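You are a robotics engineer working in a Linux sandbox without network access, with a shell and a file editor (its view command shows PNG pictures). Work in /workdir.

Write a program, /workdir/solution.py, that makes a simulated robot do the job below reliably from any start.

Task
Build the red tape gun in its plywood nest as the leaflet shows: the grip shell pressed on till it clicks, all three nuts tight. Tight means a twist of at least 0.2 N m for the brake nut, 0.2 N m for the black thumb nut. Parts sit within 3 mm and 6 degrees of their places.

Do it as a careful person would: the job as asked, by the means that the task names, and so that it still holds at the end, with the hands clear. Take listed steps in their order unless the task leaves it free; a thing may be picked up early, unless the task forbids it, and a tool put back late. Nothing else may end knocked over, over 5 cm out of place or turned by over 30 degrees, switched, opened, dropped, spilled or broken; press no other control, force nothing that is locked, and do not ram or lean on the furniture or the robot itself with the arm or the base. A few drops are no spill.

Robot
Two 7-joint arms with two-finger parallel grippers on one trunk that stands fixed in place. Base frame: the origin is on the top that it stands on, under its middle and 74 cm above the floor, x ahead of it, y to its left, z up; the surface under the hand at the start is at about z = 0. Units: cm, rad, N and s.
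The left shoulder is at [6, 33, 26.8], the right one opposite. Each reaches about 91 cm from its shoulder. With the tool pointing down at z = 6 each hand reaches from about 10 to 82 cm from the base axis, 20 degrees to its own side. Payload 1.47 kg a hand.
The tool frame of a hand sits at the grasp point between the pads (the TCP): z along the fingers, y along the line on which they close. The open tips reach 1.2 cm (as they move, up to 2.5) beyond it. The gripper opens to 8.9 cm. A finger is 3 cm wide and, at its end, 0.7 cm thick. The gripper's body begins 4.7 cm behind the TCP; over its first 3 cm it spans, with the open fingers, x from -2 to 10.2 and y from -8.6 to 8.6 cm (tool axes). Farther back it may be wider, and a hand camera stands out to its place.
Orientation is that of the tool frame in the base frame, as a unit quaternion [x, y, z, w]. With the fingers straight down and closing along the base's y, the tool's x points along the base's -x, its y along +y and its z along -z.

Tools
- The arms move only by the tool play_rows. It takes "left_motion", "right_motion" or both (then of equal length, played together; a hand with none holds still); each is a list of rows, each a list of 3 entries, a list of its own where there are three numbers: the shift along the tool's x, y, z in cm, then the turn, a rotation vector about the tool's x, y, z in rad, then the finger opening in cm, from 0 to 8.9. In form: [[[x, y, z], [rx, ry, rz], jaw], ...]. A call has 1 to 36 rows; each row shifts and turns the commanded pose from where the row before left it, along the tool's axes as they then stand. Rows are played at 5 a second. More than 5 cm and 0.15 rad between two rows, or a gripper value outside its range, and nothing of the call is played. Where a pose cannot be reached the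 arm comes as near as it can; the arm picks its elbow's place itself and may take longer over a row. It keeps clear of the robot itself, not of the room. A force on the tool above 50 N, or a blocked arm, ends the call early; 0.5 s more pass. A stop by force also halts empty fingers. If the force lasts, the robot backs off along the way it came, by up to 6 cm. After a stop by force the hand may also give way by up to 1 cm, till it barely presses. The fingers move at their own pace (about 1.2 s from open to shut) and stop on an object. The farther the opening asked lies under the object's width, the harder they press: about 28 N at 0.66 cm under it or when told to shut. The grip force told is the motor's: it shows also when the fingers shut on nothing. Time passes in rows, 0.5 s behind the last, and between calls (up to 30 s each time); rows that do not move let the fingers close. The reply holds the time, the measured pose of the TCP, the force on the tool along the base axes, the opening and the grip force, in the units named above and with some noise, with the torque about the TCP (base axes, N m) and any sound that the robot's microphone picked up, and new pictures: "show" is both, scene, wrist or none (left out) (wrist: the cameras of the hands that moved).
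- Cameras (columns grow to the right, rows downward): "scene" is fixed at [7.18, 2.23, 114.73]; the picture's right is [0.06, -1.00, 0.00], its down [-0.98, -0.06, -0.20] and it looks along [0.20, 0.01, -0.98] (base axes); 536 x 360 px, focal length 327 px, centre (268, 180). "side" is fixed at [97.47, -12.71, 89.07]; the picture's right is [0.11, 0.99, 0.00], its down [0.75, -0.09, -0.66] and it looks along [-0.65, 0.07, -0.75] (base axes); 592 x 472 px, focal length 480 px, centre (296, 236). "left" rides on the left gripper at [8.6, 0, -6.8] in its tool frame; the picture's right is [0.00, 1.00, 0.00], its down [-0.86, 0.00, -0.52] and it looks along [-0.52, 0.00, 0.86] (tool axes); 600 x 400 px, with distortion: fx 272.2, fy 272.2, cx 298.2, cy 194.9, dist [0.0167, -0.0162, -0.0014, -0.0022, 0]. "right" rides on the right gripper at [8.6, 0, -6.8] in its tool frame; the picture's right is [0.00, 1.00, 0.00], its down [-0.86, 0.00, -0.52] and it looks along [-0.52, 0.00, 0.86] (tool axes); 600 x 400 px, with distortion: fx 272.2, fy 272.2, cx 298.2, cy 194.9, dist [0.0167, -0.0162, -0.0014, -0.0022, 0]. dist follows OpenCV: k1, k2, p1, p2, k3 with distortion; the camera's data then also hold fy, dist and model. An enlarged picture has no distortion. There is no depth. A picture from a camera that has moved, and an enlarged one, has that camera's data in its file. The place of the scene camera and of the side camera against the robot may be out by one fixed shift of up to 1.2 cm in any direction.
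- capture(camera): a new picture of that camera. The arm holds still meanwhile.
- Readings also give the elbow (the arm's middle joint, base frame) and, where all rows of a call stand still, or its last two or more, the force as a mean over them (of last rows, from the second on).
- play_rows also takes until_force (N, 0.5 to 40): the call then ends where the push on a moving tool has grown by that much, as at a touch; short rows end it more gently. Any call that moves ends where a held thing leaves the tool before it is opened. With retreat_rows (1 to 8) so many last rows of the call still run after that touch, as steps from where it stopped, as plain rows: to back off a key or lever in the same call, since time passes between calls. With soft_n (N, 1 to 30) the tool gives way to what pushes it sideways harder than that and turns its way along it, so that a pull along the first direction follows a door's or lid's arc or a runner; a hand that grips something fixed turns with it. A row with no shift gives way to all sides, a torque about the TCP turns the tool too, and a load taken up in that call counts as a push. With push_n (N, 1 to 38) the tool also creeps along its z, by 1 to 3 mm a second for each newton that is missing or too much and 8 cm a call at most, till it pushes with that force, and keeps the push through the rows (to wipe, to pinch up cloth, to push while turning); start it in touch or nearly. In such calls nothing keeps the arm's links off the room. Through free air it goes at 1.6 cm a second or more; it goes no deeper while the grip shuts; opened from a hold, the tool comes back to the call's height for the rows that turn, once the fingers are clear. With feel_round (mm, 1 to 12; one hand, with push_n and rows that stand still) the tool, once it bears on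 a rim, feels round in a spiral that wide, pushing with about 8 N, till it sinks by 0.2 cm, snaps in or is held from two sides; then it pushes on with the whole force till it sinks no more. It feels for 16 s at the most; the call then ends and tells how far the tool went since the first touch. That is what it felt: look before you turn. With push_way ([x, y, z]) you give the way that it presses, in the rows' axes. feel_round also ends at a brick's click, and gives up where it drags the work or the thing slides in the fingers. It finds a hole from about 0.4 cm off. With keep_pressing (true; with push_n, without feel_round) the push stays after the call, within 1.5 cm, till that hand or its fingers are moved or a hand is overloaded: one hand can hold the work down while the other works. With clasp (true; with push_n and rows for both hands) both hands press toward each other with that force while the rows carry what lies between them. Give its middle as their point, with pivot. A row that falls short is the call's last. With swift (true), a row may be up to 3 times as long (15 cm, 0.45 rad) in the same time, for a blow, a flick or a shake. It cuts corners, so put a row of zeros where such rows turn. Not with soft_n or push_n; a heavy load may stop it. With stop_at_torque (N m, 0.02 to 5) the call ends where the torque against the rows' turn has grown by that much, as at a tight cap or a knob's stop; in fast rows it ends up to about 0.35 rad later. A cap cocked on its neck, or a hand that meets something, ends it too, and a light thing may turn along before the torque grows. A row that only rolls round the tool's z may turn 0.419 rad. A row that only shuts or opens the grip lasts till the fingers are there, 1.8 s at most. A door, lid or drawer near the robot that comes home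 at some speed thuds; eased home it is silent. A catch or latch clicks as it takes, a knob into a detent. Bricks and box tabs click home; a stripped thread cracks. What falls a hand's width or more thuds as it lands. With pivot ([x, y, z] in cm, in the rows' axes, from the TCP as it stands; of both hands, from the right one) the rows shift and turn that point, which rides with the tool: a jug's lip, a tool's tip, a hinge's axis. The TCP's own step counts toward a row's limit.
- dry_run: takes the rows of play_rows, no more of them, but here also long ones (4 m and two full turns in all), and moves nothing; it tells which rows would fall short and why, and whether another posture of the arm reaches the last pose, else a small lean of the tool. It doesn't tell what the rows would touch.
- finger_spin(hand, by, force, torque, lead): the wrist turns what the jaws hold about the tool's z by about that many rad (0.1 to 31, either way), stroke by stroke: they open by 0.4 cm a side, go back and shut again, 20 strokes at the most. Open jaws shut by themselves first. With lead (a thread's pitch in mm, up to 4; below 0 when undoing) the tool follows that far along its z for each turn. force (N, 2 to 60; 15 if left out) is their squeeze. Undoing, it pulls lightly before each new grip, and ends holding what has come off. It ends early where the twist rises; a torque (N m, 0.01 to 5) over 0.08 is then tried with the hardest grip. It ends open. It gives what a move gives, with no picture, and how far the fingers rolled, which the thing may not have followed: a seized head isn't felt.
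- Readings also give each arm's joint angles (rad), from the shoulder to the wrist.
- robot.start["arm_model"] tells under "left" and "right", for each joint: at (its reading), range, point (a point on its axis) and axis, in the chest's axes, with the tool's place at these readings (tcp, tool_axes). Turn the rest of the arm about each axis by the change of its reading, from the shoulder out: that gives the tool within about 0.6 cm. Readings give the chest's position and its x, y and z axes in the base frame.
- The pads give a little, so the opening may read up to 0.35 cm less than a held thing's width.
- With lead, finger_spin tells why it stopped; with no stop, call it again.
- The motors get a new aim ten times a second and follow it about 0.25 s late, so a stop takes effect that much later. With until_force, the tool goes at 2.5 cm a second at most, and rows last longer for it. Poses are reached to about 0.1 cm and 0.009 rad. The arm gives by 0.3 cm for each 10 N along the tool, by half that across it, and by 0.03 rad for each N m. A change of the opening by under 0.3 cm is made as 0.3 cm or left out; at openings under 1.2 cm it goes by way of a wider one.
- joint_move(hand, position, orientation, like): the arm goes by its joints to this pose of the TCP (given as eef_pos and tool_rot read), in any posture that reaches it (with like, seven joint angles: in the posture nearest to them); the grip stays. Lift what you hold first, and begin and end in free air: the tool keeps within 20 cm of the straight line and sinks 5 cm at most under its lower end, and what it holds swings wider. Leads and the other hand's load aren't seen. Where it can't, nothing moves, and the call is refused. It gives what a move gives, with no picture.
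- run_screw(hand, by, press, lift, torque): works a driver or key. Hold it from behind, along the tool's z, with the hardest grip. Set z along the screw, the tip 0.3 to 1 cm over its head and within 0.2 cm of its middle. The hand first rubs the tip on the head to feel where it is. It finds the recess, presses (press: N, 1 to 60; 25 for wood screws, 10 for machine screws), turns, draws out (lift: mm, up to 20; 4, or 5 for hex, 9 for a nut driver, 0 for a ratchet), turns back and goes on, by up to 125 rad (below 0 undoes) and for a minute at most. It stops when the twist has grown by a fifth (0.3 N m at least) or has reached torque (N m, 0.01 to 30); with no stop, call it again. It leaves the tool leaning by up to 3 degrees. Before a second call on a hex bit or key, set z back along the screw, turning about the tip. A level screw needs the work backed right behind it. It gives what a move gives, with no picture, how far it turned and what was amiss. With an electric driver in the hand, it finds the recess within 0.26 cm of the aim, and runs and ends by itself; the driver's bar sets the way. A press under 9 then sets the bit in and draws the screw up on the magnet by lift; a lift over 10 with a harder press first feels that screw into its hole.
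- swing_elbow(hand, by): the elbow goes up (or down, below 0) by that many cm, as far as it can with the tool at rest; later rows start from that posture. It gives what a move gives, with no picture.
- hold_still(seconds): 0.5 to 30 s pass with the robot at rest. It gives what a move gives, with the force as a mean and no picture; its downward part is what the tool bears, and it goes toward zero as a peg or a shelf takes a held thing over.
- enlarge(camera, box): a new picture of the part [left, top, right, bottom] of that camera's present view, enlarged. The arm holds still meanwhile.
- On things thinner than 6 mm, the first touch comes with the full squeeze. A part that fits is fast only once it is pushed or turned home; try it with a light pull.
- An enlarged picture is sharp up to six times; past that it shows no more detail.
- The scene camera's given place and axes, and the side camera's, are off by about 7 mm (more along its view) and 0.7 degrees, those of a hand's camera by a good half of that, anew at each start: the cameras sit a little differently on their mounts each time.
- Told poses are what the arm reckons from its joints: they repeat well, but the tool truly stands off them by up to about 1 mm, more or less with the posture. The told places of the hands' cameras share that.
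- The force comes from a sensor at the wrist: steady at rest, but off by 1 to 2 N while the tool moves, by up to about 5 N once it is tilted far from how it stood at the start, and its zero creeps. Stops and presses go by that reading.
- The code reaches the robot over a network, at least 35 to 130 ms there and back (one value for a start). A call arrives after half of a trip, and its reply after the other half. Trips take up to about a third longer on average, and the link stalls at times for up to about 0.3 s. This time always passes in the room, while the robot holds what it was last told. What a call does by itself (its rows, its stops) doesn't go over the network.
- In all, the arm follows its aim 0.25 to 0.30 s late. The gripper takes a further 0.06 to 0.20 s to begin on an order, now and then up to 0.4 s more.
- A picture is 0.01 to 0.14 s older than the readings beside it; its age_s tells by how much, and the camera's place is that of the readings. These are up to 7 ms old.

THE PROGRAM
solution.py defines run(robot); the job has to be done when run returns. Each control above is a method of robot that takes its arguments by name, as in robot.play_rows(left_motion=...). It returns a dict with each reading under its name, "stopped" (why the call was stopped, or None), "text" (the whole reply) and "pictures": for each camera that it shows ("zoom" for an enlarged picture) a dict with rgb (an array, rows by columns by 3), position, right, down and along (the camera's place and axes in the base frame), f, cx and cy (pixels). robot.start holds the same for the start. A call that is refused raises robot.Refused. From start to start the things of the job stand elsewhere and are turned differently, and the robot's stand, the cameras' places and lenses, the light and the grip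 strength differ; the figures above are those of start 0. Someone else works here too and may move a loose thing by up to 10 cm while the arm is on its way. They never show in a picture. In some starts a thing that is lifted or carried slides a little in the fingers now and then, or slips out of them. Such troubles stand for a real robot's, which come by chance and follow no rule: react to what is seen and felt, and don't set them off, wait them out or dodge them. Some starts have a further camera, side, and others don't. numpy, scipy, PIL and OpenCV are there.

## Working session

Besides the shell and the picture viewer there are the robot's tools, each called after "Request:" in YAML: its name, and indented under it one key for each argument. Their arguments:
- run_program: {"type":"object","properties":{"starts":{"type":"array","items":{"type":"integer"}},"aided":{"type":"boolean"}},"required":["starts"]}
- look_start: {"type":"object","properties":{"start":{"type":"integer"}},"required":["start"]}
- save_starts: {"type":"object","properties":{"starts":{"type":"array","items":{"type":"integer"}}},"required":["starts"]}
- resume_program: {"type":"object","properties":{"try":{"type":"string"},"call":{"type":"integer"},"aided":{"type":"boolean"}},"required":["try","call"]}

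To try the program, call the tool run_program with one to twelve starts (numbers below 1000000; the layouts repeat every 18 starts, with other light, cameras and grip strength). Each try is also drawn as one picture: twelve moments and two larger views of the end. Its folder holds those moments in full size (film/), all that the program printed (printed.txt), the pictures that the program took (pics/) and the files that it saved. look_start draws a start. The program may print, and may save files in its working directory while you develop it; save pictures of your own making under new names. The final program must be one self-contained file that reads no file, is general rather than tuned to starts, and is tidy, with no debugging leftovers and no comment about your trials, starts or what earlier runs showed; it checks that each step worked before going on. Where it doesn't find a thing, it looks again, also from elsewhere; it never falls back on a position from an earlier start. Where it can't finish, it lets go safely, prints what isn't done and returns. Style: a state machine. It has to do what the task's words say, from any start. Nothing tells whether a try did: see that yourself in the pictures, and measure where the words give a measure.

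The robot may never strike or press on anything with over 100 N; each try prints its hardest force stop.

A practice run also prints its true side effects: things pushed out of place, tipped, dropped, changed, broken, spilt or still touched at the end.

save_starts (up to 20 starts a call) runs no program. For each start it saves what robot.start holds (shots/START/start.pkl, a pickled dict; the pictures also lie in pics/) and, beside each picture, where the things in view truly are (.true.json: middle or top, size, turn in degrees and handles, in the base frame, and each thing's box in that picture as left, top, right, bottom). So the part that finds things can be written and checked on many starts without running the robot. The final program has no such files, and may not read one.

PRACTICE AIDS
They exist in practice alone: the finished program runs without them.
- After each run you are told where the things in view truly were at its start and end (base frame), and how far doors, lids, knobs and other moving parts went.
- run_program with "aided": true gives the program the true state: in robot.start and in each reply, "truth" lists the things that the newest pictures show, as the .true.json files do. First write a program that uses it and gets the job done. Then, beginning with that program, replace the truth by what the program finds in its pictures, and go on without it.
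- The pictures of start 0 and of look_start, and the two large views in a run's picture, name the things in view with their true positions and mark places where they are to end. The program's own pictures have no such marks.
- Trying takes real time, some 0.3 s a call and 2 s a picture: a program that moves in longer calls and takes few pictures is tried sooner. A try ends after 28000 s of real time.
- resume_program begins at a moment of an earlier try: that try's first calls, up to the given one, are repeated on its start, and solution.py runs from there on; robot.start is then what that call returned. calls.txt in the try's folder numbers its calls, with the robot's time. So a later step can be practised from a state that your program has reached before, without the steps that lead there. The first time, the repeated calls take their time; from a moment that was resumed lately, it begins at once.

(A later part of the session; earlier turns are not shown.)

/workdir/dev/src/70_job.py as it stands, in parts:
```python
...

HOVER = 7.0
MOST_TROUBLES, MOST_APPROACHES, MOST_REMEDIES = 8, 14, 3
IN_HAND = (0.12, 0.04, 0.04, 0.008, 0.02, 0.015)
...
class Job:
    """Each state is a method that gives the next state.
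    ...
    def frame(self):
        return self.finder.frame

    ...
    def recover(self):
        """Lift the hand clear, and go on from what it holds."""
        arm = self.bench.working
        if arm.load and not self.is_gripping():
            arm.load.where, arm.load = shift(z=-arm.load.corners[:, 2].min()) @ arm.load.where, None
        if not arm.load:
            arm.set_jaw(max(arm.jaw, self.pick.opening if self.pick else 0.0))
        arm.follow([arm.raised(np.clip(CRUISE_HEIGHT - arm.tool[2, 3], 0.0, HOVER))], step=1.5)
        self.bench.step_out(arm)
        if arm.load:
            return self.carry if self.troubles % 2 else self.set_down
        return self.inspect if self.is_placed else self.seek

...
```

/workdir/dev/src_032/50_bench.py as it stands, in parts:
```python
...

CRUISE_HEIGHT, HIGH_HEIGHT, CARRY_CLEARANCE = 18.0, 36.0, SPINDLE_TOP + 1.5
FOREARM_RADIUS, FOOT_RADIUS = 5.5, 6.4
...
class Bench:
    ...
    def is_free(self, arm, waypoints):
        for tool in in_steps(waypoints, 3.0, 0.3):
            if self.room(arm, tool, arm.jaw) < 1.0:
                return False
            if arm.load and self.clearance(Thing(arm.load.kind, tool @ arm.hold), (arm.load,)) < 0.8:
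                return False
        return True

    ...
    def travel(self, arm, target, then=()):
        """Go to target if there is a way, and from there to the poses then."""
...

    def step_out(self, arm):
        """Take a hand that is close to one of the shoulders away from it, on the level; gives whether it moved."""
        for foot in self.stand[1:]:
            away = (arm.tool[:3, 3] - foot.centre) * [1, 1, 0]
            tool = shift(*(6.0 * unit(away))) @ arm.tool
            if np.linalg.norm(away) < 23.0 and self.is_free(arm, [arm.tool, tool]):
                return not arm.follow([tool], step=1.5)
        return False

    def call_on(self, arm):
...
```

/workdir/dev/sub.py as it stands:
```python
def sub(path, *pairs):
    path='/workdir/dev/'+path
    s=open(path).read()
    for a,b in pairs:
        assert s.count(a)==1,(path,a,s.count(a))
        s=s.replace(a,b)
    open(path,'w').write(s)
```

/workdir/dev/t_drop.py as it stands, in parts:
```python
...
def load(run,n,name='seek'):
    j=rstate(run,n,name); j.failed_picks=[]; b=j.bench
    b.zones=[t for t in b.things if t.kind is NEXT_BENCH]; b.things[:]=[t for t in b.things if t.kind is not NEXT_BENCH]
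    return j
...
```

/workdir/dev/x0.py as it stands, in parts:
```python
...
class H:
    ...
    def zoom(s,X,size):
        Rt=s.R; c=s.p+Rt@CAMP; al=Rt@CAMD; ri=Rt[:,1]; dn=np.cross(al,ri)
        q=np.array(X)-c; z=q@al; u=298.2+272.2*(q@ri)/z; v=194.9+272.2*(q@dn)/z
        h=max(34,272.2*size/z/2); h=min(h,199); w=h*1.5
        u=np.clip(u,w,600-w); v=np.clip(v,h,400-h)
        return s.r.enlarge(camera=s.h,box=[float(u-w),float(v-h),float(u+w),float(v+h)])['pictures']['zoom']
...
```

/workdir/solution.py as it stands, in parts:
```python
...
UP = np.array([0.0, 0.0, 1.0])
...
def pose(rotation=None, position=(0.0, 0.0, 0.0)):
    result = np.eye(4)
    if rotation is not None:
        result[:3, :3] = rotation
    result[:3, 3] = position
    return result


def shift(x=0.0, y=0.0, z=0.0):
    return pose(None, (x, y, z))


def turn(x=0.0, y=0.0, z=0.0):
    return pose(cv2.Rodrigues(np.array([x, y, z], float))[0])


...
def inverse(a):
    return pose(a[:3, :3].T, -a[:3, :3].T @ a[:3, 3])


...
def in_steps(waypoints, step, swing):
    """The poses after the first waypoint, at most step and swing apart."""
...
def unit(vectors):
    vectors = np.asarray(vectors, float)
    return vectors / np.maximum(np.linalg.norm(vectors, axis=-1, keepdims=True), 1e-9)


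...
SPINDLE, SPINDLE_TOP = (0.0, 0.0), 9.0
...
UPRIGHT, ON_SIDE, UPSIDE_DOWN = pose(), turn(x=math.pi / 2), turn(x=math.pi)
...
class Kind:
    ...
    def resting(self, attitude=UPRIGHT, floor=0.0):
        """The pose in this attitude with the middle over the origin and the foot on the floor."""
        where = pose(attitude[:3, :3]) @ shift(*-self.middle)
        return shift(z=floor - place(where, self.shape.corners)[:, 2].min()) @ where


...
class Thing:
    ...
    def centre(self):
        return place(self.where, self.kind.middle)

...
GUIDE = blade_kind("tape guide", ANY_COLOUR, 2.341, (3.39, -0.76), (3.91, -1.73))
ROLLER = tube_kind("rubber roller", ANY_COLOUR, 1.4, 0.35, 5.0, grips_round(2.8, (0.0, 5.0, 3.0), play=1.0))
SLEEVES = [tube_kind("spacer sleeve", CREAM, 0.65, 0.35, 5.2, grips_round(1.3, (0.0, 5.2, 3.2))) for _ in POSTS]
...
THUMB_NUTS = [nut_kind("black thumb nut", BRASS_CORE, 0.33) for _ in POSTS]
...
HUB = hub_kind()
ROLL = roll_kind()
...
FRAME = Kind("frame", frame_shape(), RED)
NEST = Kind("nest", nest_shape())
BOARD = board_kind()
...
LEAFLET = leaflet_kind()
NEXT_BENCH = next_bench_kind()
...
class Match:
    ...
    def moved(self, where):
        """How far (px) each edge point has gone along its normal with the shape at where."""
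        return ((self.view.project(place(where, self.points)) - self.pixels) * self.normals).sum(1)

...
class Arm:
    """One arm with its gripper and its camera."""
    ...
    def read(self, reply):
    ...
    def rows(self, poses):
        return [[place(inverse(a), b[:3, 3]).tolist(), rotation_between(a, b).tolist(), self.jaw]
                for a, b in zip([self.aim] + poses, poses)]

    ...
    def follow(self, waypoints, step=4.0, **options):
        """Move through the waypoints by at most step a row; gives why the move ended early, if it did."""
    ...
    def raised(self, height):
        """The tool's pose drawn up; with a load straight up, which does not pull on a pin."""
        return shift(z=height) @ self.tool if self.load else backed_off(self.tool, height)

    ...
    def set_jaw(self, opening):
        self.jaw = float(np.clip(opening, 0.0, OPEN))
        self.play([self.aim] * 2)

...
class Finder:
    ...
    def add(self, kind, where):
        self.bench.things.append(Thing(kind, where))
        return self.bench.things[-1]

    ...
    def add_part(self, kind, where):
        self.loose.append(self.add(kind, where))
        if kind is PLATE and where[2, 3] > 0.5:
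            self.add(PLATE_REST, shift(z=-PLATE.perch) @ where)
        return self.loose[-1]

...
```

View /workdir/runs/037_start114/film.png

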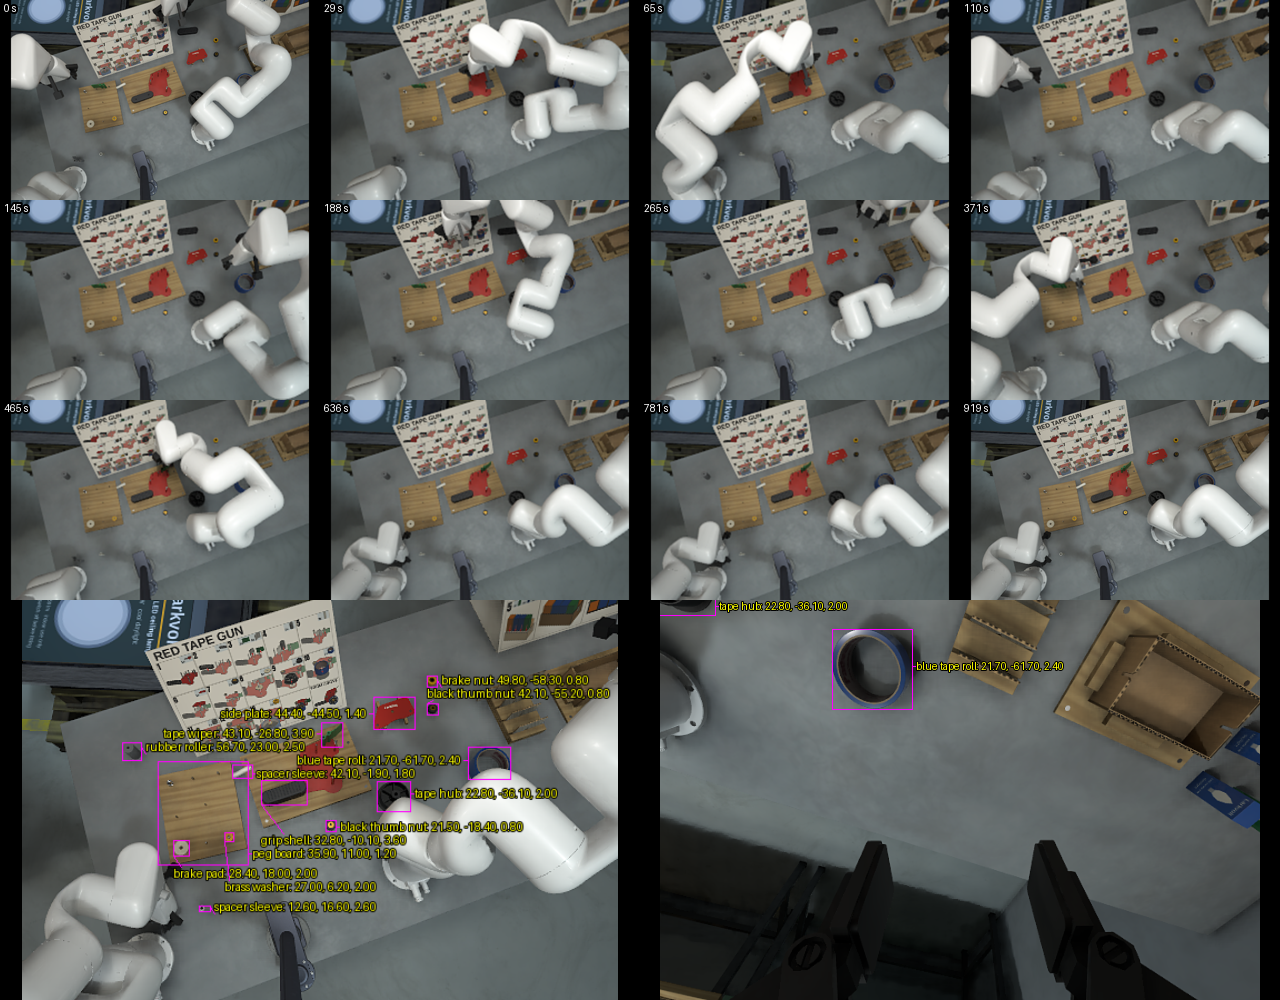

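```bash
cd /workdir; ls runs/037_start114/pics | grep json | sort -n | tail -16 | tr '\n' ' '; PYTHONPATH=.:$PYTHONPATH python - <<'E'
import json,glob,numpy as np,solution as S
np.set_printoptions(suppress=True,precision=3,linewidth=160)
fs=sorted(glob.glob('runs/037_start114/pics/*.json'),key=lambda f:int(f.split('/')[-1].split('_')[0]))
for f in fs[-13:-6]:
    j=json.load(open(f)); print(f.split('/')[-1],{k:v for k,v in j.items() if k in('position','right','down','along','f')})
E
grep -h -E "pick .* tcp=\[ ?1[34]\.[0-9] +2[78]" runs/0*_start6/out.txt runs/0*_start24/out.txt 2>/dev/null | head; grep -l "robot's body" runs/*/out.txt | head -20
```

```text
246_zoom.json 247_zoom.json 250_zoom.json 257_zoom.json 260_zoom.json 281_zoom.json 283_zoom.json 290_zoom.json 649_zoom.json 1009_zoom.json 1372_zoom.json 1731_zoom.json 2090_zoom.json 2449_zoom.json 2808_zoom.json 3168_zoom.json 257_zoom.json {'position': [48.0, -39.83, 24.2], 'right': [-0.9389, -0.3444, 0.0038], 'down': [-0.2931, 0.8048, 0.5162], 'along': [-0.1808, 0.4836, -0.8565], 'f': 765.2}
260_zoom.json {'position': [56.95, -19.76, 24.13], 'right': [0.3699, -0.9291, 0.0033], 'down': [-0.794, -0.3143, 0.5203], 'along': [-0.4824, -0.1951, -0.854], 'f': 1218.1}
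281_zoom.json {'position': [21.86, 20.02, 12.15], 'right': [-0.7285, -0.685, 0.0075], 'down': [-0.3707, 0.4032, 0.8367], 'along': [-0.5762, 0.6067, -0.5476], 'f': 818.5}
283_zoom.json {'position': [21.99, 20.4, 10.33], 'right': [-0.6922, -0.7217, 0.0071], 'down': [-0.391, 0.3832, 0.8369], 'along': [-0.6066, 0.5765, -0.5474], 'f': 740.8}
290_zoom.json {'position': [21.97, 20.55, 5.73], 'right': [-0.6861, -0.7275, 0.0078], 'down': [-0.394, 0.3806, 0.8367], 'along': [-0.6117, 0.5709, -0.5477], 'f': 502.3}
649_zoom.json {'position': [21.97, 20.55, 5.73], 'right': [-0.6861, -0.7275, 0.0078], 'down': [-0.394, 0.3806, 0.8367], 'along': [-0.6116, 0.5708, -0.5477], 'f': 489.3}
1009_zoom.json {'position': [21.97, 20.55, 5.73], 'right': [-0.6861, -0.7275, 0.0078], 'down': [-0.394, 0.3806, 0.8367], 'along': [-0.6116, 0.5709, -0.5477], 'f': 483.8}
   pick left w=4.54 tilt=-0.30 aside=1.00 overlap=2.82 tcp=[14.7 27.7  4.2] -> set_down
   pick left w=4.83 tilt=-0.80 aside=0.00 overlap=2.62 tcp=[14.7 27.3  4.5] -> set_down
   pick right w=4.81 tilt=-0.80 aside=0.00 overlap=1.48 tcp=[14.9 27.3  5.5] -> set_down
runs/019_start8/out.txt
runs/023_start6/out.txt
runs/024_start13/out.txt
runs/025_start2/out.txt
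runs/025_start4/out.txt
runs/028_start22/out.txt
runs/029_start44/out.txt
runs/032_start35/out.txt
runs/033_start40/out.txt
```

```bash
cd /workdir; cat > dev/exp/probe114.py <<'E'

np.set_printoptions(suppress=True,precision=3,linewidth=200)
def cam(p,r,d,a): return pose(Rotation.from_matrix(np.c_[r,d,a]).as_matrix(),p)
def run(robot):
    arm=Arm.__new__(Arm); arm.robot,arm.hand,arm.side,arm.shoulder=robot,'left',1,np.array([6.0,33.0])
    arm.load=arm.hold=None; arm.heard=''; arm.ways_back=[]
    r=arm.read(robot.hold_still(seconds=0.5)); arm.jaw=arm.width
    J=lambda: np.array(robot.hold_still(seconds=0.5)['left_joint angles'])
    print('now',arm.tool[:3,3],arm.tool[:3,2],arm.tool[:3,1],arm.width,J(),r['left_elbow'])
    near=cam([21.99,20.4,10.33],[-0.6922,-0.7217,0.0071],[-0.391,0.3832,0.8369],[-0.6066,0.5765,-0.5474])
    stuck=cam([21.97,20.55,5.73],[-0.6861,-0.7275,0.0078],[-0.394,0.3806,0.8367],[-0.6117,0.5709,-0.5477])
    g=shift(z=-0.6)@stuck@inverse(near)@arm.tool; print('grasp',g[:3,3])
    def dry(name,wps,step=1.5):
        rep=robot.dry_run(left_motion=arm.rows(in_steps([arm.aim]+wps,step,0.14)))
        bad=[f'{k}: {str(v)[:130]}' for k,v in rep.items() if 'fall short' in k]
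        print('  ',name,bad or 'ok')
    dry('up from near',[shift(z=4)@arm.tool])
    dry('down',[g]); dry('down+up',[g,shift(z=7)@g]); dry('down+up coarse',[g,shift(z=7)@g],4.5); dry('down+up fine',[g,shift(z=7)@g],0.4)
    print(arm.follow([g],step=0.4,until_force=5.0),arm.tool[:3,3],J())
    away=unit((arm.tool[:3,3]-[6,33,0])*[1,1,0])
    def fan():
        for nm,w in (('up',UP),('up+.25',unit(UP+.25*away)),('up+.5',unit(UP+.5*away)),('up+1',unit(UP+away)),('away',away),('back',-arm.tool[:3,2])):
            dry(nm,[shift(*(7*w))@arm.tool])
        dry('1 away, up',[shift(*away)@arm.tool,shift(*(away+7*UP))@arm.tool])
    print('open'); fan()
    arm.set_jaw(0.0); print('shut',arm.width,J()); fan()
    print(arm.follow([shift(z=7)@arm.tool],step=1.5),arm.tool[:3,3],J()); fan()
E
cat dev/final_034.py dev/exp/probe114.py > solution.py
```

```text
(no output)
```

Request:
resume_program:
  try: "037_start114"
  call: 249

```text
start 114: the program ran to its end; ended at 499 s after 34 calls; force stops 0; side effects: tg guide is still touched; picture: runs/039_start114/film.png
truly, at the start (base frame, cm): brake pad middle [28.4, 18.0, 2.0], turned -97.0 degrees; tape hub middle [22.8, -36.1, 2.0], turned 101.0 degrees; blue tape roll middle [21.7, -61.7, 2.4], turned -30.0 degrees; brake spring middle [45.4, 16.3, 1.6], turned 0.0 degrees; brass washer middle [27.0, 6.2, 2.0], turned -97.0 degrees; tape guide middle [14.3, 27.7, 2.5], turned -4.0 degrees; tape wiper middle [45.1, 8.4, 3.5], turned 52.0 degrees; rubber roller middle [56.7, 23.0, 2.5], turned -6.0 degrees; spacer sleeve middle [12.6, 16.6, 2.6], turned 10.0 degrees; spacer sleeve middle [42.1, -1.9, 1.8], turned -137.0 degrees; side plate middle [44.4, -44.5, 1.4], turned -96.0 degrees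; brake nut middle [49.8, -58.3, 0.8], turned 50.0 degrees; black thumb nut middle [21.5, -18.4, 0.8], turned 39.0 degrees; black thumb nut middle [42.1, -55.2, 0.8], turned 31.0 degrees; grip shell middle [60.3, -46.0, 0.9], turned 77.0 degrees; tape gun leaflet middle [60.1, -12.8, 13.3], turned -90.0 degrees
truly, at the end (base frame, cm): brake pad middle [28.4, 18.0, 2.0], turned -97.0 degrees; tape hub middle [22.8, -36.1, 2.0], turned 101.0 degrees; blue tape roll middle [21.7, -61.7, 2.4], turned -30.0 degrees; brake spring middle [45.4, 16.3, 1.6], turned 0.0 degrees; brass washer middle [27.0, 6.2, 2.0], turned -97.0 degrees; tape guide middle [14.2, 27.7, 9.5], turned -5.0 degrees; tape wiper middle [43.1, -26.8, 3.9], turned -90.0 degrees; rubber roller middle [56.7, 23.0, 2.5], turned -6.0 degrees; spacer sleeve middle [12.6, 16.6, 2.6], turned 10.0 degrees; spacer sleeve middle [42.1, -1.9, 1.8], turned -137.0 degrees; side plate middle [44.4, -44.5, 1.4], turned -96.0 degrees; brake nut middle [49.8, -58.3, 0.8], turned 50.0 degrees; black thumb nut middle [21.5, -18.4, 0.8], turned 39.0 degrees; black thumb nut middle [42.1, -55.2, 0.8], turned 31.0 degrees; grip shell middle [32.8, -10.1, 3.6], turned -90.0 degrees; peg board middle [35.9, 11.0, 1.2], turned -97.0 degrees
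now [14.23 27.78  8.11] [-0.318  0.296 -0.901] [-0.693 -0.721  0.007] 6.07 [ 0.476 -0.789  0.239  3.098  0.112  1.269 -0.216] [-9.9, 39.8, 51.1]
grasp [14.147 27.862  2.906]
   up from near ok
   down ok
   down+up ["left hand would fall short: row 6, 7, 8, 9 (row 6: the arm would meet the robot's body; short by 1.1 cm and 0.0 rad; no clear posture reaches the last pose fr"]
   down+up coarse ["left hand would fall short: row 3, 4 (row 3: the arm would meet the robot's body; short by 1.9 cm and 0.0 rad; no clear posture reaches the last pose from her"]
   down+up fine ['left hand would fall short: row 9, 10, 11, 12, 13, 14, 15, 16, 17, 18, 19, 20, 21, 22, 23, 24, 25, 26, 27, 28, 29, 30, 31, 32 (row 9: the arm would meet the r']
stopped in row 6 (left hand): the arm was blocked (arm near the robot's body); the commanded pose is now the measured one [14.2  27.82  6.62] [ 0.476 -0.731  0.248  3.121  0.117  1.189 -0.211]
open
   up ok
   up+.25 ok
   up+.5 ok
   up+1 ok
   away ok
   back ok
   1 away, up ok
shut 4.92 [ 0.473 -0.726  0.246  3.117  0.119  1.187 -0.211]
   up ok
   up+.25 ok
   up+.5 ok
   up+1 ok
   away ok
   back ok
   1 away, up ok
None [14.27 27.76 13.72] [ 0.471 -0.941  0.201  2.99   0.077  1.529 -0.234]
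   up ok
   up+.25 ok
   up+.5 ok
   up+1 ok
   away ok
   back ok
   1 away, up ok
```

```bash
cd /workdir; cp dev/final_034.py solution.py
```

```text
(no output)
```

```bash
cd /workdir; cat > dev/t_span.py <<'E'
import pickle,glob,numpy as np,sys
from scipy.spatial.transform import Rotation
rows=[]
for d in sorted(glob.glob('runs/0[23]*_start*/log.pkl')):
    f=open(d,'rb'); L=[]
    try:
        while 1: L.append(pickle.load(f))
    except Exception: pass
    if len(L)==1: L=L[0]
    for i,e in enumerate(L):
        try: n,a,r=e
        except Exception: continue
        if n!='play_rows' or not isinstance(r,dict): continue
        for h,s in (('left',1),('right',-1)):
            if h+'_motion' not in a or h+'_eef_pos' not in r: continue
            p=np.array(r[h+'_eef_pos']); R=Rotation.from_quat(r[h+'_tool_rot']).as_matrix()
            span=np.linalg.norm(p-24.5*R[:,2]-[6,33*s,26.8])
            t=' '.join(f'{k} {v}' for k,v in r.items() if k!='text' and isinstance(v,str))
            body="robot's body" in t
            if (span<24 and p[2]<9) or body: rows.append((span,d.split('/')[1],i,h,p.round(1),round(float(np.arccos(-R[2,2])),2),r[h+'_joint angles'][3],'BODY' if body else ''))
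seen=set()
for r in sorted(rows,key=lambda r:r[0]):
    k=(r[1],r[2]//12,r[7])
    if k in seen: continue
    seen.add(k); print(round(r[0],1),*r[1:])
E
python dev/t_span.py | head -70
cat > dev/exp/probe114b.py <<'E'

np.set_printoptions(suppress=True,precision=3,linewidth=200)
def run(robot):
    arm=Arm.__new__(Arm); arm.robot,arm.hand,arm.side,arm.shoulder=robot,'left',1,np.array([6.0,33.0])
    arm.load=arm.hold=None; arm.heard=''; arm.ways_back=[]
    r=arm.read(robot.hold_still(seconds=0.5)); arm.jaw=0.0
    J=lambda: np.array(robot.hold_still(seconds=0.5)['left_joint angles'])
    print('now',arm.tool[:3,3],arm.tool[:3,2],arm.tool[:3,1],arm.width,J(),r['left_elbow'])
    def dry(name,wps,step=1.5):
        rep=robot.dry_run(left_motion=arm.rows(in_steps([arm.aim]+wps,step,0.14)))
        bad=[f'{str(v)[:70]}' for k,v in rep.items() if 'fall short' in k]
        print('  ',name,bad or 'ok')
    away=unit((arm.tool[:3,3]-[6,33,0])*[1,1,0])
    for nm,w in (('up',UP),('up+.25',unit(UP+.25*away)),('up+.5',unit(UP+.5*away)),('up+1',unit(UP+away)),('up+2',unit(UP+2*away)),('away',away),('back',-arm.tool[:3,2])):
        dry(nm,[shift(*(7*w))@arm.tool])
    print(arm.follow([shift(*(5*away+5*UP))@arm.tool],step=1.0,until_force=8.0),arm.tool[:3,3],J())
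    print(arm.follow([shift(z=7)@arm.tool],step=1.5),arm.tool[:3,3],J())
E
cat dev/final_034.py dev/exp/probe114b.py > solution.py
```

```text
17.3 020_start8 350 left [18.  45.   5.5] nan 3.157 
17.9 020_start8 347 left [17.9 45.   8.4] 0.01 3.164 
18.9 020_start6 280 left [14.6 27.6 10.8] 0.3 3.126 BODY
19.7 024_start7 359 left [40.2 41.8  5.1] 0.8 3.081 
19.9 024_start7 361 left [40.3 41.8  4.6] 0.8 3.068 
19.9 024_start7 523 left [20.5 46.7  4. ] 0.0 3.091 
20.0 033_start53 624 left [22.2 44.3  5.6] 0.0 3.094 
20.1 033_start53 623 left [22.2 44.4  5.6] 0.0 3.091 
20.2 023_start9 533 right [  7.  -20.1   2.9] 0.3 3.159 
20.2 024_start14 296 left [15.  42.3  5.4] 0.3 3.143 
20.2 033_start40 544 right [ 25.9 -30.    4.5] 0.0 3.082 
20.3 028_start22 765 right [ 26.  -30.    2.7] 0.0 3.093 
20.4 025_start2 2010 left [17.9 42.9 15.6] 0.0 3.028 BODY
20.4 028_start26 1321 left [18.1 16.9  5.7] 0.0 3.157 
20.5 028_start22 735 right [ 25.5 -30.5   5.1] 0.04 3.161 
20.5 028_start22 737 right [ 25.5 -30.5   5.1] 0.04 3.161 BODY
20.5 033_start40 515 right [ 26.  -30.5   5. ] 0.02 3.159 
20.5 033_start40 517 right [ 26.  -30.5   5. ] 0.02 3.159 BODY
20.5 033_start40 518 right [ 26.  -30.5   5. ] 0.02 3.159 
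20.6 028_start26 1319 left [18.1 16.9  7. ] 0.0 3.145 
20.7 032_start31 722 right [ 12.9 -51.9   5.7] 0.02 3.115 
20.7 020_start3 974 right [ 21.3 -19.6   5.7] 0.0 3.15 
21.0 020_start3 971 right [ 21.2 -19.6   7.5] 0.0 3.126 
21.0 032_start30 450 left [17.4 35.3  3.8] 0.4 3.117 
21.0 032_start31 719 right [ 12.9 -51.8   8.3] 0.0 3.098 
21.3 023_start6 708 right [ 21.4 -18.4   2.8] 0.0 3.142 
21.3 023_start6 707 right [ 21.4 -18.4   2.8] 0.0 3.142 
21.4 023_start9 691 right [  9.5 -54.    5.8] 0.0 3.1 
21.5 020_start8 412 left [12.9 45.4  5.6] 0.3 2.991 
21.5 026_start12 935 left [22.  35.4  4.4] 0.3 3.119 
21.6 032_start30 419 left [22.  35.4  4.4] 0.3 3.086 
21.7 032_start30 963 left [27.5 31.2  4.1] 0.0 3.119 
21.7 026_start12 936 left [22.  35.4  4.4] 0.3 3.114 
21.7 023_start7 218 left [27.3 35.2  6.5] 0.0 3.124 
21.8 024_start7 223 left [27.2 35.3  6.4] 0.0 3.117 
21.8 029_start29 635 left [17.8 24.3  2.9] 0.3 3.105 
21.8 029_start29 636 left [17.8 24.3  2.9] 0.3 3.105 
22.1 032_start30 503 left [19.1 35.   2.7] 0.44 3.1 
22.1 025_start4 2443 left [16.2 44.4  5.3] 0.3 3.091 
22.1 032_start30 504 left [19.2 35.   2.7] 0.44 3.1 
22.1 033_start40 595 left [27.5 38.   4. ] 0.0 3.114 
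22.1 032_start35 544 left [27.4 38.   4. ] 0.0 3.119 
22.1 028_start22 866 left [27.4 38.   3.9] 0.01 2.997 
22.2 033_start53 863 left [27.8 37.9  4. ] 0.01 3.115 
22.3 028_start22 863 left [27.4 38.   5.4] 0.01 2.993 
22.5 033_start53 651 left [41.4 33.9  5.7] 1.0 2.89 
22.5 020_start1 617 right [ 12.6 -54.1   5.8] 0.01 3.094 
22.6 020_start3 1004 right [ 14.5 -53.7   5.8] 0.0 3.072 
22.7 025_start2 530 left [41.4 16.6  6.6] 0.82 2.745 
22.7 024_start16 370 left [28.4 32.9  6.5] 0.0 3.06 
22.8 033_start47 553 left [28.7 35.6  4.1] 0.0 3.091 
22.9 029_start29 531 left [28.6 35.6  3.9] 0.0 3.093 
22.9 029_start28 188 right [ 18.7 -52.1   2.8] 0.0 3.068 
22.9 023_start9 282 left [28.1 38.2  5.5] 0.0 3.058 
22.9 028_start23 1029 right [ 27.3 -41.4   2.8] 0.0 2.971 
23.0 032_start35 1022 left [21.6 32.9  3.2] 0.32 3.074 
23.0 026_start0 130 right [ 29.3 -34.7   2.9] 0.03 3.021 
23.1 033_start38 745 left [28.6 36.9  4. ] 0.0 3.086 
23.1 028_start20 1265 left [28.7 36.9  4. ] 0.01 3.063 
23.1 033_start47 550 left [28.6 35.6  5.5] 0.0 3.079 
23.2 033_start38 742 left [28.6 37.   5.6] 0.0 3.077 
23.2 029_start18 162 right [ 29.2 -34.9   2.9] 0.0 3.032 
23.2 025_start10 195 right [ 18.8 -52.2   5. ] 0.0 3.046 
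23.3 028_start22 402 left [17.  45.3  4.5] 0.29 3.049 
23.3 026_start11 743 left [36.5 21.1  4.2] 0.87 2.887 
23.3 032_start35 226 left [25.8 45.2  5.5] 0.0 3.011 
23.3 025_start4 2716 left [28.1 33.9  6.2] 0.09 2.929 BODY
23.3 025_start4 2717 left [28.1 33.9  6.2] 0.09 2.929 
23.5 033_start53 469 left [25.8 45.3  5.4] 0.0 3.068 
23.5 025_start4 2744 left [28.5 34.3  4.5] 0.09 2.93 /workdir/dev/t_span.py:20: RuntimeWarning: invalid value encountered in arccos
  if (span<24 and p[2]<9) or body: rows.append((span,d.split('/')[1],i,h,p.round(1),round(float(np.arccos(-R[2,2])),2),r[h+'_joint angles'][3],'BODY' if body else ''))
```

Request:
resume_program:
  try: "037_start114"
  call: 253

```text
start 114: the program ran to its end; ended at 503 s after 13 calls; force stops 0; side effects: tg guide is still touched; picture: runs/040_start114/film.png
truly, at the start (base frame, cm): brake pad middle [28.4, 18.0, 2.0], turned -97.0 degrees; tape hub middle [22.8, -36.1, 2.0], turned 101.0 degrees; blue tape roll middle [21.7, -61.7, 2.4], turned -30.0 degrees; brake spring middle [45.4, 16.3, 1.6], turned 0.0 degrees; brass washer middle [27.0, 6.2, 2.0], turned -97.0 degrees; tape guide middle [14.3, 27.7, 2.5], turned -4.0 degrees; tape wiper middle [45.1, 8.4, 3.5], turned 52.0 degrees; rubber roller middle [56.7, 23.0, 2.5], turned -6.0 degrees; spacer sleeve middle [12.6, 16.6, 2.6], turned 10.0 degrees; spacer sleeve middle [42.1, -1.9, 1.8], turned -137.0 degrees; side plate middle [44.4, -44.5, 1.4], turned -96.0 degrees; brake nut middle [49.8, -58.3, 0.8], turned 50.0 degrees; black thumb nut middle [21.5, -18.4, 0.8], turned 39.0 degrees; black thumb nut middle [42.1, -55.2, 0.8], turned 31.0 degrees; grip shell middle [60.3, -46.0, 0.9], turned 77.0 degrees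; tape gun leaflet middle [60.1, -12.8, 13.3], turned -90.0 degrees
truly, at the end (base frame, cm): brake pad middle [28.4, 18.0, 2.0], turned -97.0 degrees; tape hub middle [22.8, -36.1, 2.0], turned 101.0 degrees; blue tape roll middle [21.7, -61.7, 2.4], turned -30.0 degrees; brake spring middle [45.4, 16.3, 1.6], turned 0.0 degrees; brass washer middle [27.0, 6.2, 2.0], turned -97.0 degrees; tape guide middle [18.3, 25.0, 15.1], turned -4.0 degrees; tape wiper middle [43.1, -26.8, 3.9], turned -90.0 degrees; rubber roller middle [56.7, 23.0, 2.5], turned -6.0 degrees; spacer sleeve middle [12.6, 16.6, 2.6], turned 10.0 degrees; spacer sleeve middle [42.1, -1.9, 1.8], turned -137.0 degrees; side plate middle [44.4, -44.5, 1.4], turned -96.0 degrees; brake nut middle [49.8, -58.3, 0.8], turned 50.0 degrees; black thumb nut middle [21.5, -18.4, 0.8], turned 39.0 degrees; black thumb nut middle [42.1, -55.2, 0.8], turned 31.0 degrees; grip shell middle [32.8, -10.1, 3.6], turned -90.0 degrees; peg board middle [35.9, 11.0, 1.2], turned -97.0 degrees
now [14.15 27.83  3.47] [-0.32   0.293 -0.901] [-0.687 -0.727  0.007] 4.92 [ 0.461 -0.553  0.271  3.15   0.126  0.983 -0.192] [-4.58, 36.69, 54.39]
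   up ["row 1, 2, 3, 4, 5 (row 1: the arm would meet the robot's body; short b"]
   up+.25 ["row 1, 2, 3, 4, 5 (row 1: the arm would meet the robot's body; short b"]
   up+.5 ok
   up+1 ok
   up+2 ok
   away ok
   back ok
None [18.35 25.16  8.47] [ 0.412 -0.527  0.251  2.944  0.07   1.159 -0.201]
None [18.31 25.14 15.49] [ 0.419 -0.71   0.215  2.827  0.058  1.459 -0.227]
```

```bash
cd /workdir; cp dev/final_034.py solution.py
```

```text
(no output)
```

```bash
cd /workdir; python - <<'E'
import itertools
L=[l.split() for l in open('runs/038_start117/calls.txt')]
out=[]
for k,g in itertools.groupby(L[760:],key=lambda l:l[3]):
    g=list(g); out.append(f"{k[:4]}x{len(g)}"+(f"@{g[0][0]}/{g[0][1]}" if len(g)>5 or k[:4]=='fing' else ''))
print(' '.join(out))
E
PYTHONPATH=.:$PYTHONPATH python - <<'E'
import json,glob,numpy as np,solution as S
np.set_printoptions(suppress=True,precision=2,linewidth=160)
fs=sorted(glob.glob('runs/038_start117/pics/*zoom.json'),key=lambda f:int(f.split('/')[-1].split('_')[0]))
for f in fs[-36:]:
    j=json.load(open(f)); c=S.pose(np.c_[j['right'],j['down'],j['along']],j['position']); t=c@S.inverse(S.CAMERA_MOUNT)
    print(f.split('/')[-1][:5],t[:3,3],t[:3,2])
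E
grep -A14 "approach brake nut" runs/023_start9/out.txt | cut -c1-150 | grep -E "pick|TROUBLE|^\[" | head -20
```

```text
dry_x5 playx1 dry_x7@767/1580.6 playx1 dry_x1 playx1 dry_x5 playx1 dry_x9@783/1589.0 playx1 dry_x6@793/1591.8 playx1 dry_x1 playx1 dry_x8@802/1597.4 playx1 dry_x1 playx1 dry_x5 playx1 dry_x9@819/1605.3 playx1 dry_x8@829/1608.4 playx1 dry_x1 playx1 dry_x5 playx1 dry_x9@846/1616.4 playx1 dry_x6@856/1619.3 playx1 dry_x1 playx1 dry_x7@865/1623.4 playx1 dry_x1 playx1 dry_x5 playx1 dry_x9@881/1629.8 playx1 dry_x7@891/1632.3 playx1 dry_x1 playx1 dry_x9@901/1640.1 playx1 dry_x1 playx1 dry_x3 playx1 dry_x1 playx1 dry_x3 playx3 dry_x1 playx1 dry_x3 playx2 enlax1 dry_x3 playx1 enlax1 dry_x2 playx1 dry_x2 playx1 dry_x1 playx2 dry_x1 playx1 enlax1 dry_x1 playx1 dry_x1 playx2 enlax1 dry_x1 playx2 dry_x8@959/1713.4 playx1 dry_x1 playx2 enlax1 dry_x1 playx2 dry_x24@975/1742.1 playx1 dry_x6@1000/1747.4 playx1 dry_x1 playx1 dry_x1 playx1 enlax1 playx1 enlax1 playx4 enlax1 dry_x1 playx4 dry_x1 playx1 enlax1 dry_x1 playx1 enlax1 dry_x1 playx1 enlax1 dry_x1 playx1 enlax1 dry_x1 playx1 enlax1 dry_x1 playx1 enlax1 dry_x1 playx1 enlax1 playx1 enlax1 playx4 dry_x1 playx1 enlax2 playx2 enlax2 playx2 enlax1 playx3 dry_x1 playx1 enlax1 dry_x1 playx1 enlax1 dry_x1 playx2 fingx1@1074/1911.6 playx1 fingx1@1076/1974.6 playx1 fingx1@1078/2010.6 playx1 fingx1@1080/2022.2 playx1 dry_x1 playx1 enlax1 dry_x1 playx1 enlax1 dry_x1 playx1 dry_x1 playx1
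747_z [29.3  -8.02 17.68] [-0. -0. -1.]
750_z [ 21.67 -10.13  17.68] [ 0.  0. -1.]
756_z [22.51 16.13 11.14] [-0.  0. -1.]
758_z [22.62 16.13  5.64] [-0. -0. -1.]
765_z [ 26.43 -12.78  13.41] [ 0.   -0.01 -1.  ]
766_z [ 26.44 -12.77  13.41] [ 0.   -0.01 -1.  ]
769_z [ 26.45 -12.88  12.16] [ 0.  0. -1.]
770_z [ 26.45 -12.88  12.16] [ 0.  0. -1.]
773_z [ 26.5  -12.82  10.69] [ 0.  0. -1.]
779_z [28.9  -8.68 17.27] [-0. -0. -1.]
782_z [ 22.31 -10.56  17.29] [ 0. -0. -1.]
988_z [-17.51 -22.5   25.94] [ 0.   -0.01 -1.  ]
993_z [ -4.74 -13.59  25.97] [-0.   -0.01 -1.  ]
1005_ [ 8.01 -7.88 26.05] [-0.  0. -1.]
1011_ [ -4.74 -15.58  15.62] [-0.  0. -1.]
1027_ [ -6.52 -17.08  15.74] [-0.  0. -1.]
1068_ [ -1.1  -22.42   9.71] [ 0.39 -0.2  -0.9 ]
1070_ [ -0.84 -22.49   5.25] [ 0.38 -0.2  -0.9 ]
1075_ [ -0.93 -22.52   9.88] [ 0.39 -0.2  -0.9 ]
1083_ [ 9.87 -9.47 25.96] [-0. -0. -1.]
1086_ [16.64 -3.44 26.03] [-0. -0. -1.]
1089_ [18.09 -9.53 25.97] [-0.  0. -1.]
1092_ [13.75 -7.04 15.78] [ 0. -0. -1.]
1095_ [17.62 -5.2  15.76] [-0. -0. -1.]
1098_ [ 14.26 -11.37  15.72] [-0. -0. -1.]
1101_ [13.98 -7.21  9.72] [-0. -0. -1.]
1103_ [13.98 -7.15  4.88] [-0. -0. -1.]
1110_ [ 26.55 -12.83  13.81] [ 0.01  0.   -1.  ]
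1111_ [ 26.53 -12.83  13.81] [ 0.01  0.   -1.  ]
1114_ [ 26.49 -12.73  12.55] [ 0.01 -0.01 -1.  ]
1115_ [ 26.49 -12.73  12.55] [ 0.01 -0.01 -1.  ]
1118_ [ 26.48 -12.72  11.12] [ 0.01 -0.01 -1.  ]
1125_ [ 27.79 -17.57  18.19] [-0.  0. -1.]
1128_ [ 31.25 -11.26  18.33] [-0. -0. -1.]
1143_ [22.82 -9.2  18.32] [-0. -0. -1.]
1146_ [ 23.12 -16.4   18.28] [ 0.  0. -1.]
[770 t=1515.5 cpu=130] approach brake nut
   pick right w=2.58 tilt=0.80 aside=0.00 overlap=0.66 tcp=[  0.7 -22.    3. ] -> set_down
[794 t=1541.2 cpu=135] locate brake nut
[797 t=1542.6 cpu=135] grasp brake nut
[801 t=1548.8 cpu=135] set_down brake nut
[807 t=1562.6 cpu=135] approach brake nut
   pick right w=2.58 tilt=0.00 aside=0.00 overlap=1.16 tcp=[ 50.  -31.2   2.8] -> carry
[809 t=1566.8 cpu=137] locate brake nut
[812 t=1568.2 cpu=137] grasp brake nut
[816 t=1574.5 cpu=137] carry brake nut
[818 t=1579.2 cpu=137] align brake nut
[825 t=1583.0 cpu=137] engage brake nut
```

```bash
cd /workdir; cp -r dev/src dev/src_034; cd dev; python - <<'E'
from sub import sub
sub('src/50_bench.py',('''    def step_out(self, arm):
        """Take a hand that is close to one of the shoulders away from it, on the level; gives whether it moved."""
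        for foot in self.stand[1:]:
            away = (arm.tool[:3, 3] - foot.centre) * [1, 1, 0]
            tool = shift(*(6.0 * unit(away))) @ arm.tool
            if np.linalg.norm(away) < 23.0 and self.is_free(arm, [arm.tool, tool]):
                return not arm.follow([tool], step=1.5)
        return False
''','''    def from_foot(self, arm):
        """The level way to a hand from the nearer of the arms' feet."""
        return min(((arm.tool[:3, 3] - foot.centre) * [1, 1, 0] for foot in self.stand[1:]), key=np.linalg.norm)

    def step_out(self, arm):
        """Take a hand that is close to one of the shoulders away from it, on the level; gives whether it moved."""
        away = self.from_foot(arm)
        tool = shift(*(6.0 * unit(away))) @ arm.tool
        is_worthwhile = np.linalg.norm(away) < 23.0 and self.is_free(arm, [arm.tool, tool])
        return is_worthwhile and not arm.follow([tool], step=1.5)

    def lift_clear(self, arm):
        """Take a hand up and out from the shoulders; gently and on a slant, if the robot's body bars the way up."""
        stopped = arm.follow([arm.raised(np.clip(CRUISE_HEIGHT - arm.tool[2, 3], 0.0, HOVER))], step=1.5)
        if not self.step_out(arm) and "robot's body" in (stopped or ""):
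            arm.follow([shift(*(5.0 * (UP + unit(self.from_foot(arm))))) @ arm.tool], step=1.0, until_force=8.0)
'''),('CRUISE_HEIGHT, HIGH_HEIGHT, CARRY_CLEARANCE = 18.0, 36.0, SPINDLE_TOP + 1.5','HOVER, CRUISE_HEIGHT, HIGH_HEIGHT, CARRY_CLEARANCE = 7.0, 18.0, 36.0, SPINDLE_TOP + 1.5'))
sub('src/70_job.py',('HOVER = 7.0\n',''),('''        arm.follow([arm.raised(np.clip(CRUISE_HEIGHT - arm.tool[2, 3], 0.0, HOVER))], step=1.5)
        self.bench.step_out(arm)
''','''        self.bench.lift_clear(arm)
'''))
E
cd ..; python dev/build.py; cp solution.py dev/final_042.py; diff dev/final_034.py solution.py | grep -c '^[<>]'; awk 'length>120' solution.py | wc -l
cat > dev/exp/probe114c.py <<'E'

np.set_printoptions(suppress=True,precision=2,linewidth=200)
def run(robot):
    class R:
        start=dict(robot.hold_still(seconds=0.5)); start['pictures']={h:robot.capture(camera=h)['pictures'][h] for h in ('left','right')}
        def __getattr__(s,k): return getattr(robot,k)
    job=Job(R()); b,f=job.bench,job.finder; arm=b.working=b.arms[0]; arm.jaw=0.0; arm.calibrated=True
    F=shift(31.5,-22.7); f.frame,f.nest=f.add(FRAME,F),f.add(NEST,F); b.zones.append(Thing(NEXT_BENCH,shift(*f.frame.centre[:2])))
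    f.board=f.add(BOARD,shift(35.9,11.0)@turn(z=-0.12)); f.leaflet=f.add(LEAFLET,shift(53.2,-12.8)@ON_SIDE)
    for k,xy in ((HUB,(22.8,-36.1)),(ROLL,(21.7,-61.7)),(ROLLER,(56.7,23)),(SLEEVES[0],(12.6,16.6)),(THUMB_NUTS[0],(21.5,-18.4))):
        f.add_part(k,shift(*xy)@k.resting())
    part=f.add_part(GUIDE,shift(14.3,27.7,0.6)@turn(z=math.radians(86))@GUIDE.resting())
    arm.load,arm.hold=part,inverse(arm.tool)@part.where
    print('before',arm.tool[:3,3],arm.width); b.lift_clear(arm); print('after',arm.tool[:3,3],arm.width)
    target=shift(36.0,40.0,arm.tool[2,3])@pose(arm.tool[:3,:3])
    print('travel',b.travel(arm,target),arm.tool[:3,3],arm.width)
E
cat dev/final_042.py dev/exp/probe114c.py > solution.py
```

```text
2380 lines
26
0
```

Request:
resume_program:
  try: "037_start114"
  call: 253

```text
start 114: the program ran to its end; ended at 502 s after 7 calls; force stops 0; side effects: tg guide is still touched; picture: runs/041_start114/film.png
truly, at the start (base frame, cm): brake pad middle [28.4, 18.0, 2.0], turned -97.0 degrees; tape hub middle [22.8, -36.1, 2.0], turned 101.0 degrees; blue tape roll middle [21.7, -61.7, 2.4], turned -30.0 degrees; brake spring middle [45.4, 16.3, 1.6], turned 0.0 degrees; brass washer middle [27.0, 6.2, 2.0], turned -97.0 degrees; tape guide middle [14.3, 27.7, 2.5], turned -4.0 degrees; tape wiper middle [45.1, 8.4, 3.5], turned 52.0 degrees; rubber roller middle [56.7, 23.0, 2.5], turned -6.0 degrees; spacer sleeve middle [12.6, 16.6, 2.6], turned 10.0 degrees; spacer sleeve middle [42.1, -1.9, 1.8], turned -137.0 degrees; side plate middle [44.4, -44.5, 1.4], turned -96.0 degrees; brake nut middle [49.8, -58.3, 0.8], turned 50.0 degrees; black thumb nut middle [21.5, -18.4, 0.8], turned 39.0 degrees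; black thumb nut middle [42.1, -55.2, 0.8], turned 31.0 degrees; grip shell middle [60.3, -46.0, 0.9], turned 77.0 degrees; tape gun leaflet middle [60.1, -12.8, 13.3], turned -90.0 degrees
truly, at the end (base frame, cm): brake pad middle [28.4, 18.0, 2.0], turned -97.0 degrees; tape hub middle [22.8, -36.1, 2.0], turned 101.0 degrees; blue tape roll middle [21.7, -61.7, 2.4], turned -30.0 degrees; brake spring middle [45.4, 16.3, 1.6], turned 0.0 degrees; brass washer middle [27.0, 6.2, 2.0], turned -97.0 degrees; tape guide middle [35.9, 39.9, 8.1], turned -4.0 degrees; tape wiper middle [43.1, -26.8, 3.9], turned -90.0 degrees; rubber roller middle [56.7, 23.0, 2.5], turned -6.0 degrees; spacer sleeve middle [12.6, 16.6, 2.6], turned 10.0 degrees; spacer sleeve middle [42.1, -1.9, 1.8], turned -137.0 degrees; side plate middle [44.4, -44.5, 1.4], turned -96.0 degrees; brake nut middle [49.8, -58.3, 0.8], turned 50.0 degrees; black thumb nut middle [21.5, -18.4, 0.8], turned 39.0 degrees; black thumb nut middle [42.1, -55.2, 0.8], turned 31.0 degrees; grip shell middle [32.8, -10.1, 3.6], turned -90.0 degrees; peg board middle [35.9, 11.0, 1.2], turned -97.0 degrees
before [14.15 27.83  3.47] 4.92
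after [18.38 25.09  8.52] 4.92
travel True [35.94 40.09  8.47] 4.92
```

```bash
cd /workdir; cp dev/final_042.py solution.py; md5sum solution.py; diff dev/final_034.py solution.py
```

```text
1718a59c2d5cc93ee6f20572312b1788  solution.py
1158c1158
< CRUISE_HEIGHT, HIGH_HEIGHT, CARRY_CLEARANCE = 18.0, 36.0, SPINDLE_TOP + 1.5
---
> HOVER, CRUISE_HEIGHT, HIGH_HEIGHT, CARRY_CLEARANCE = 7.0, 18.0, 36.0, SPINDLE_TOP + 1.5
1263a1264,1267
>     def from_foot(self, arm):
>         """The level way to a hand from the nearer of the arms' feet."""
>         return min(((arm.tool[:3, 3] - foot.centre) * [1, 1, 0] for foot in self.stand[1:]), key=np.linalg.norm)
> 
1266,1271c1270,1279
<         for foot in self.stand[1:]:
<             away = (arm.tool[:3, 3] - foot.centre) * [1, 1, 0]
<             tool = shift(*(6.0 * unit(away))) @ arm.tool
<             if np.linalg.norm(away) < 23.0 and self.is_free(arm, [arm.tool, tool]):
<                 return not arm.follow([tool], step=1.5)
<         return False
---
>         away = self.from_foot(arm)
>         tool = shift(*(6.0 * unit(away))) @ arm.tool
>         is_worthwhile = np.linalg.norm(away) < 23.0 and self.is_free(arm, [arm.tool, tool])
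>         return is_worthwhile and not arm.follow([tool], step=1.5)
> 
>     def lift_clear(self, arm):
>         """Take a hand up and out from the shoulders; gently and on a slant, if the robot's body bars the way up."""
>         stopped = arm.follow([arm.raised(np.clip(CRUISE_HEIGHT - arm.tool[2, 3], 0.0, HOVER))], step=1.5)
>         if not self.step_out(arm) and "robot's body" in (stopped or ""):
>             arm.follow([shift(*(5.0 * (UP + unit(self.from_foot(arm))))) @ arm.tool], step=1.0, until_force=8.0)
1815d1822
< HOVER = 7.0
2339,2340c2346
<         arm.follow([arm.raised(np.clip(CRUISE_HEIGHT - arm.tool[2, 3], 0.0, HOVER))], step=1.5)
<         self.bench.step_out(arm)
---
>         self.bench.lift_clear(arm)
```

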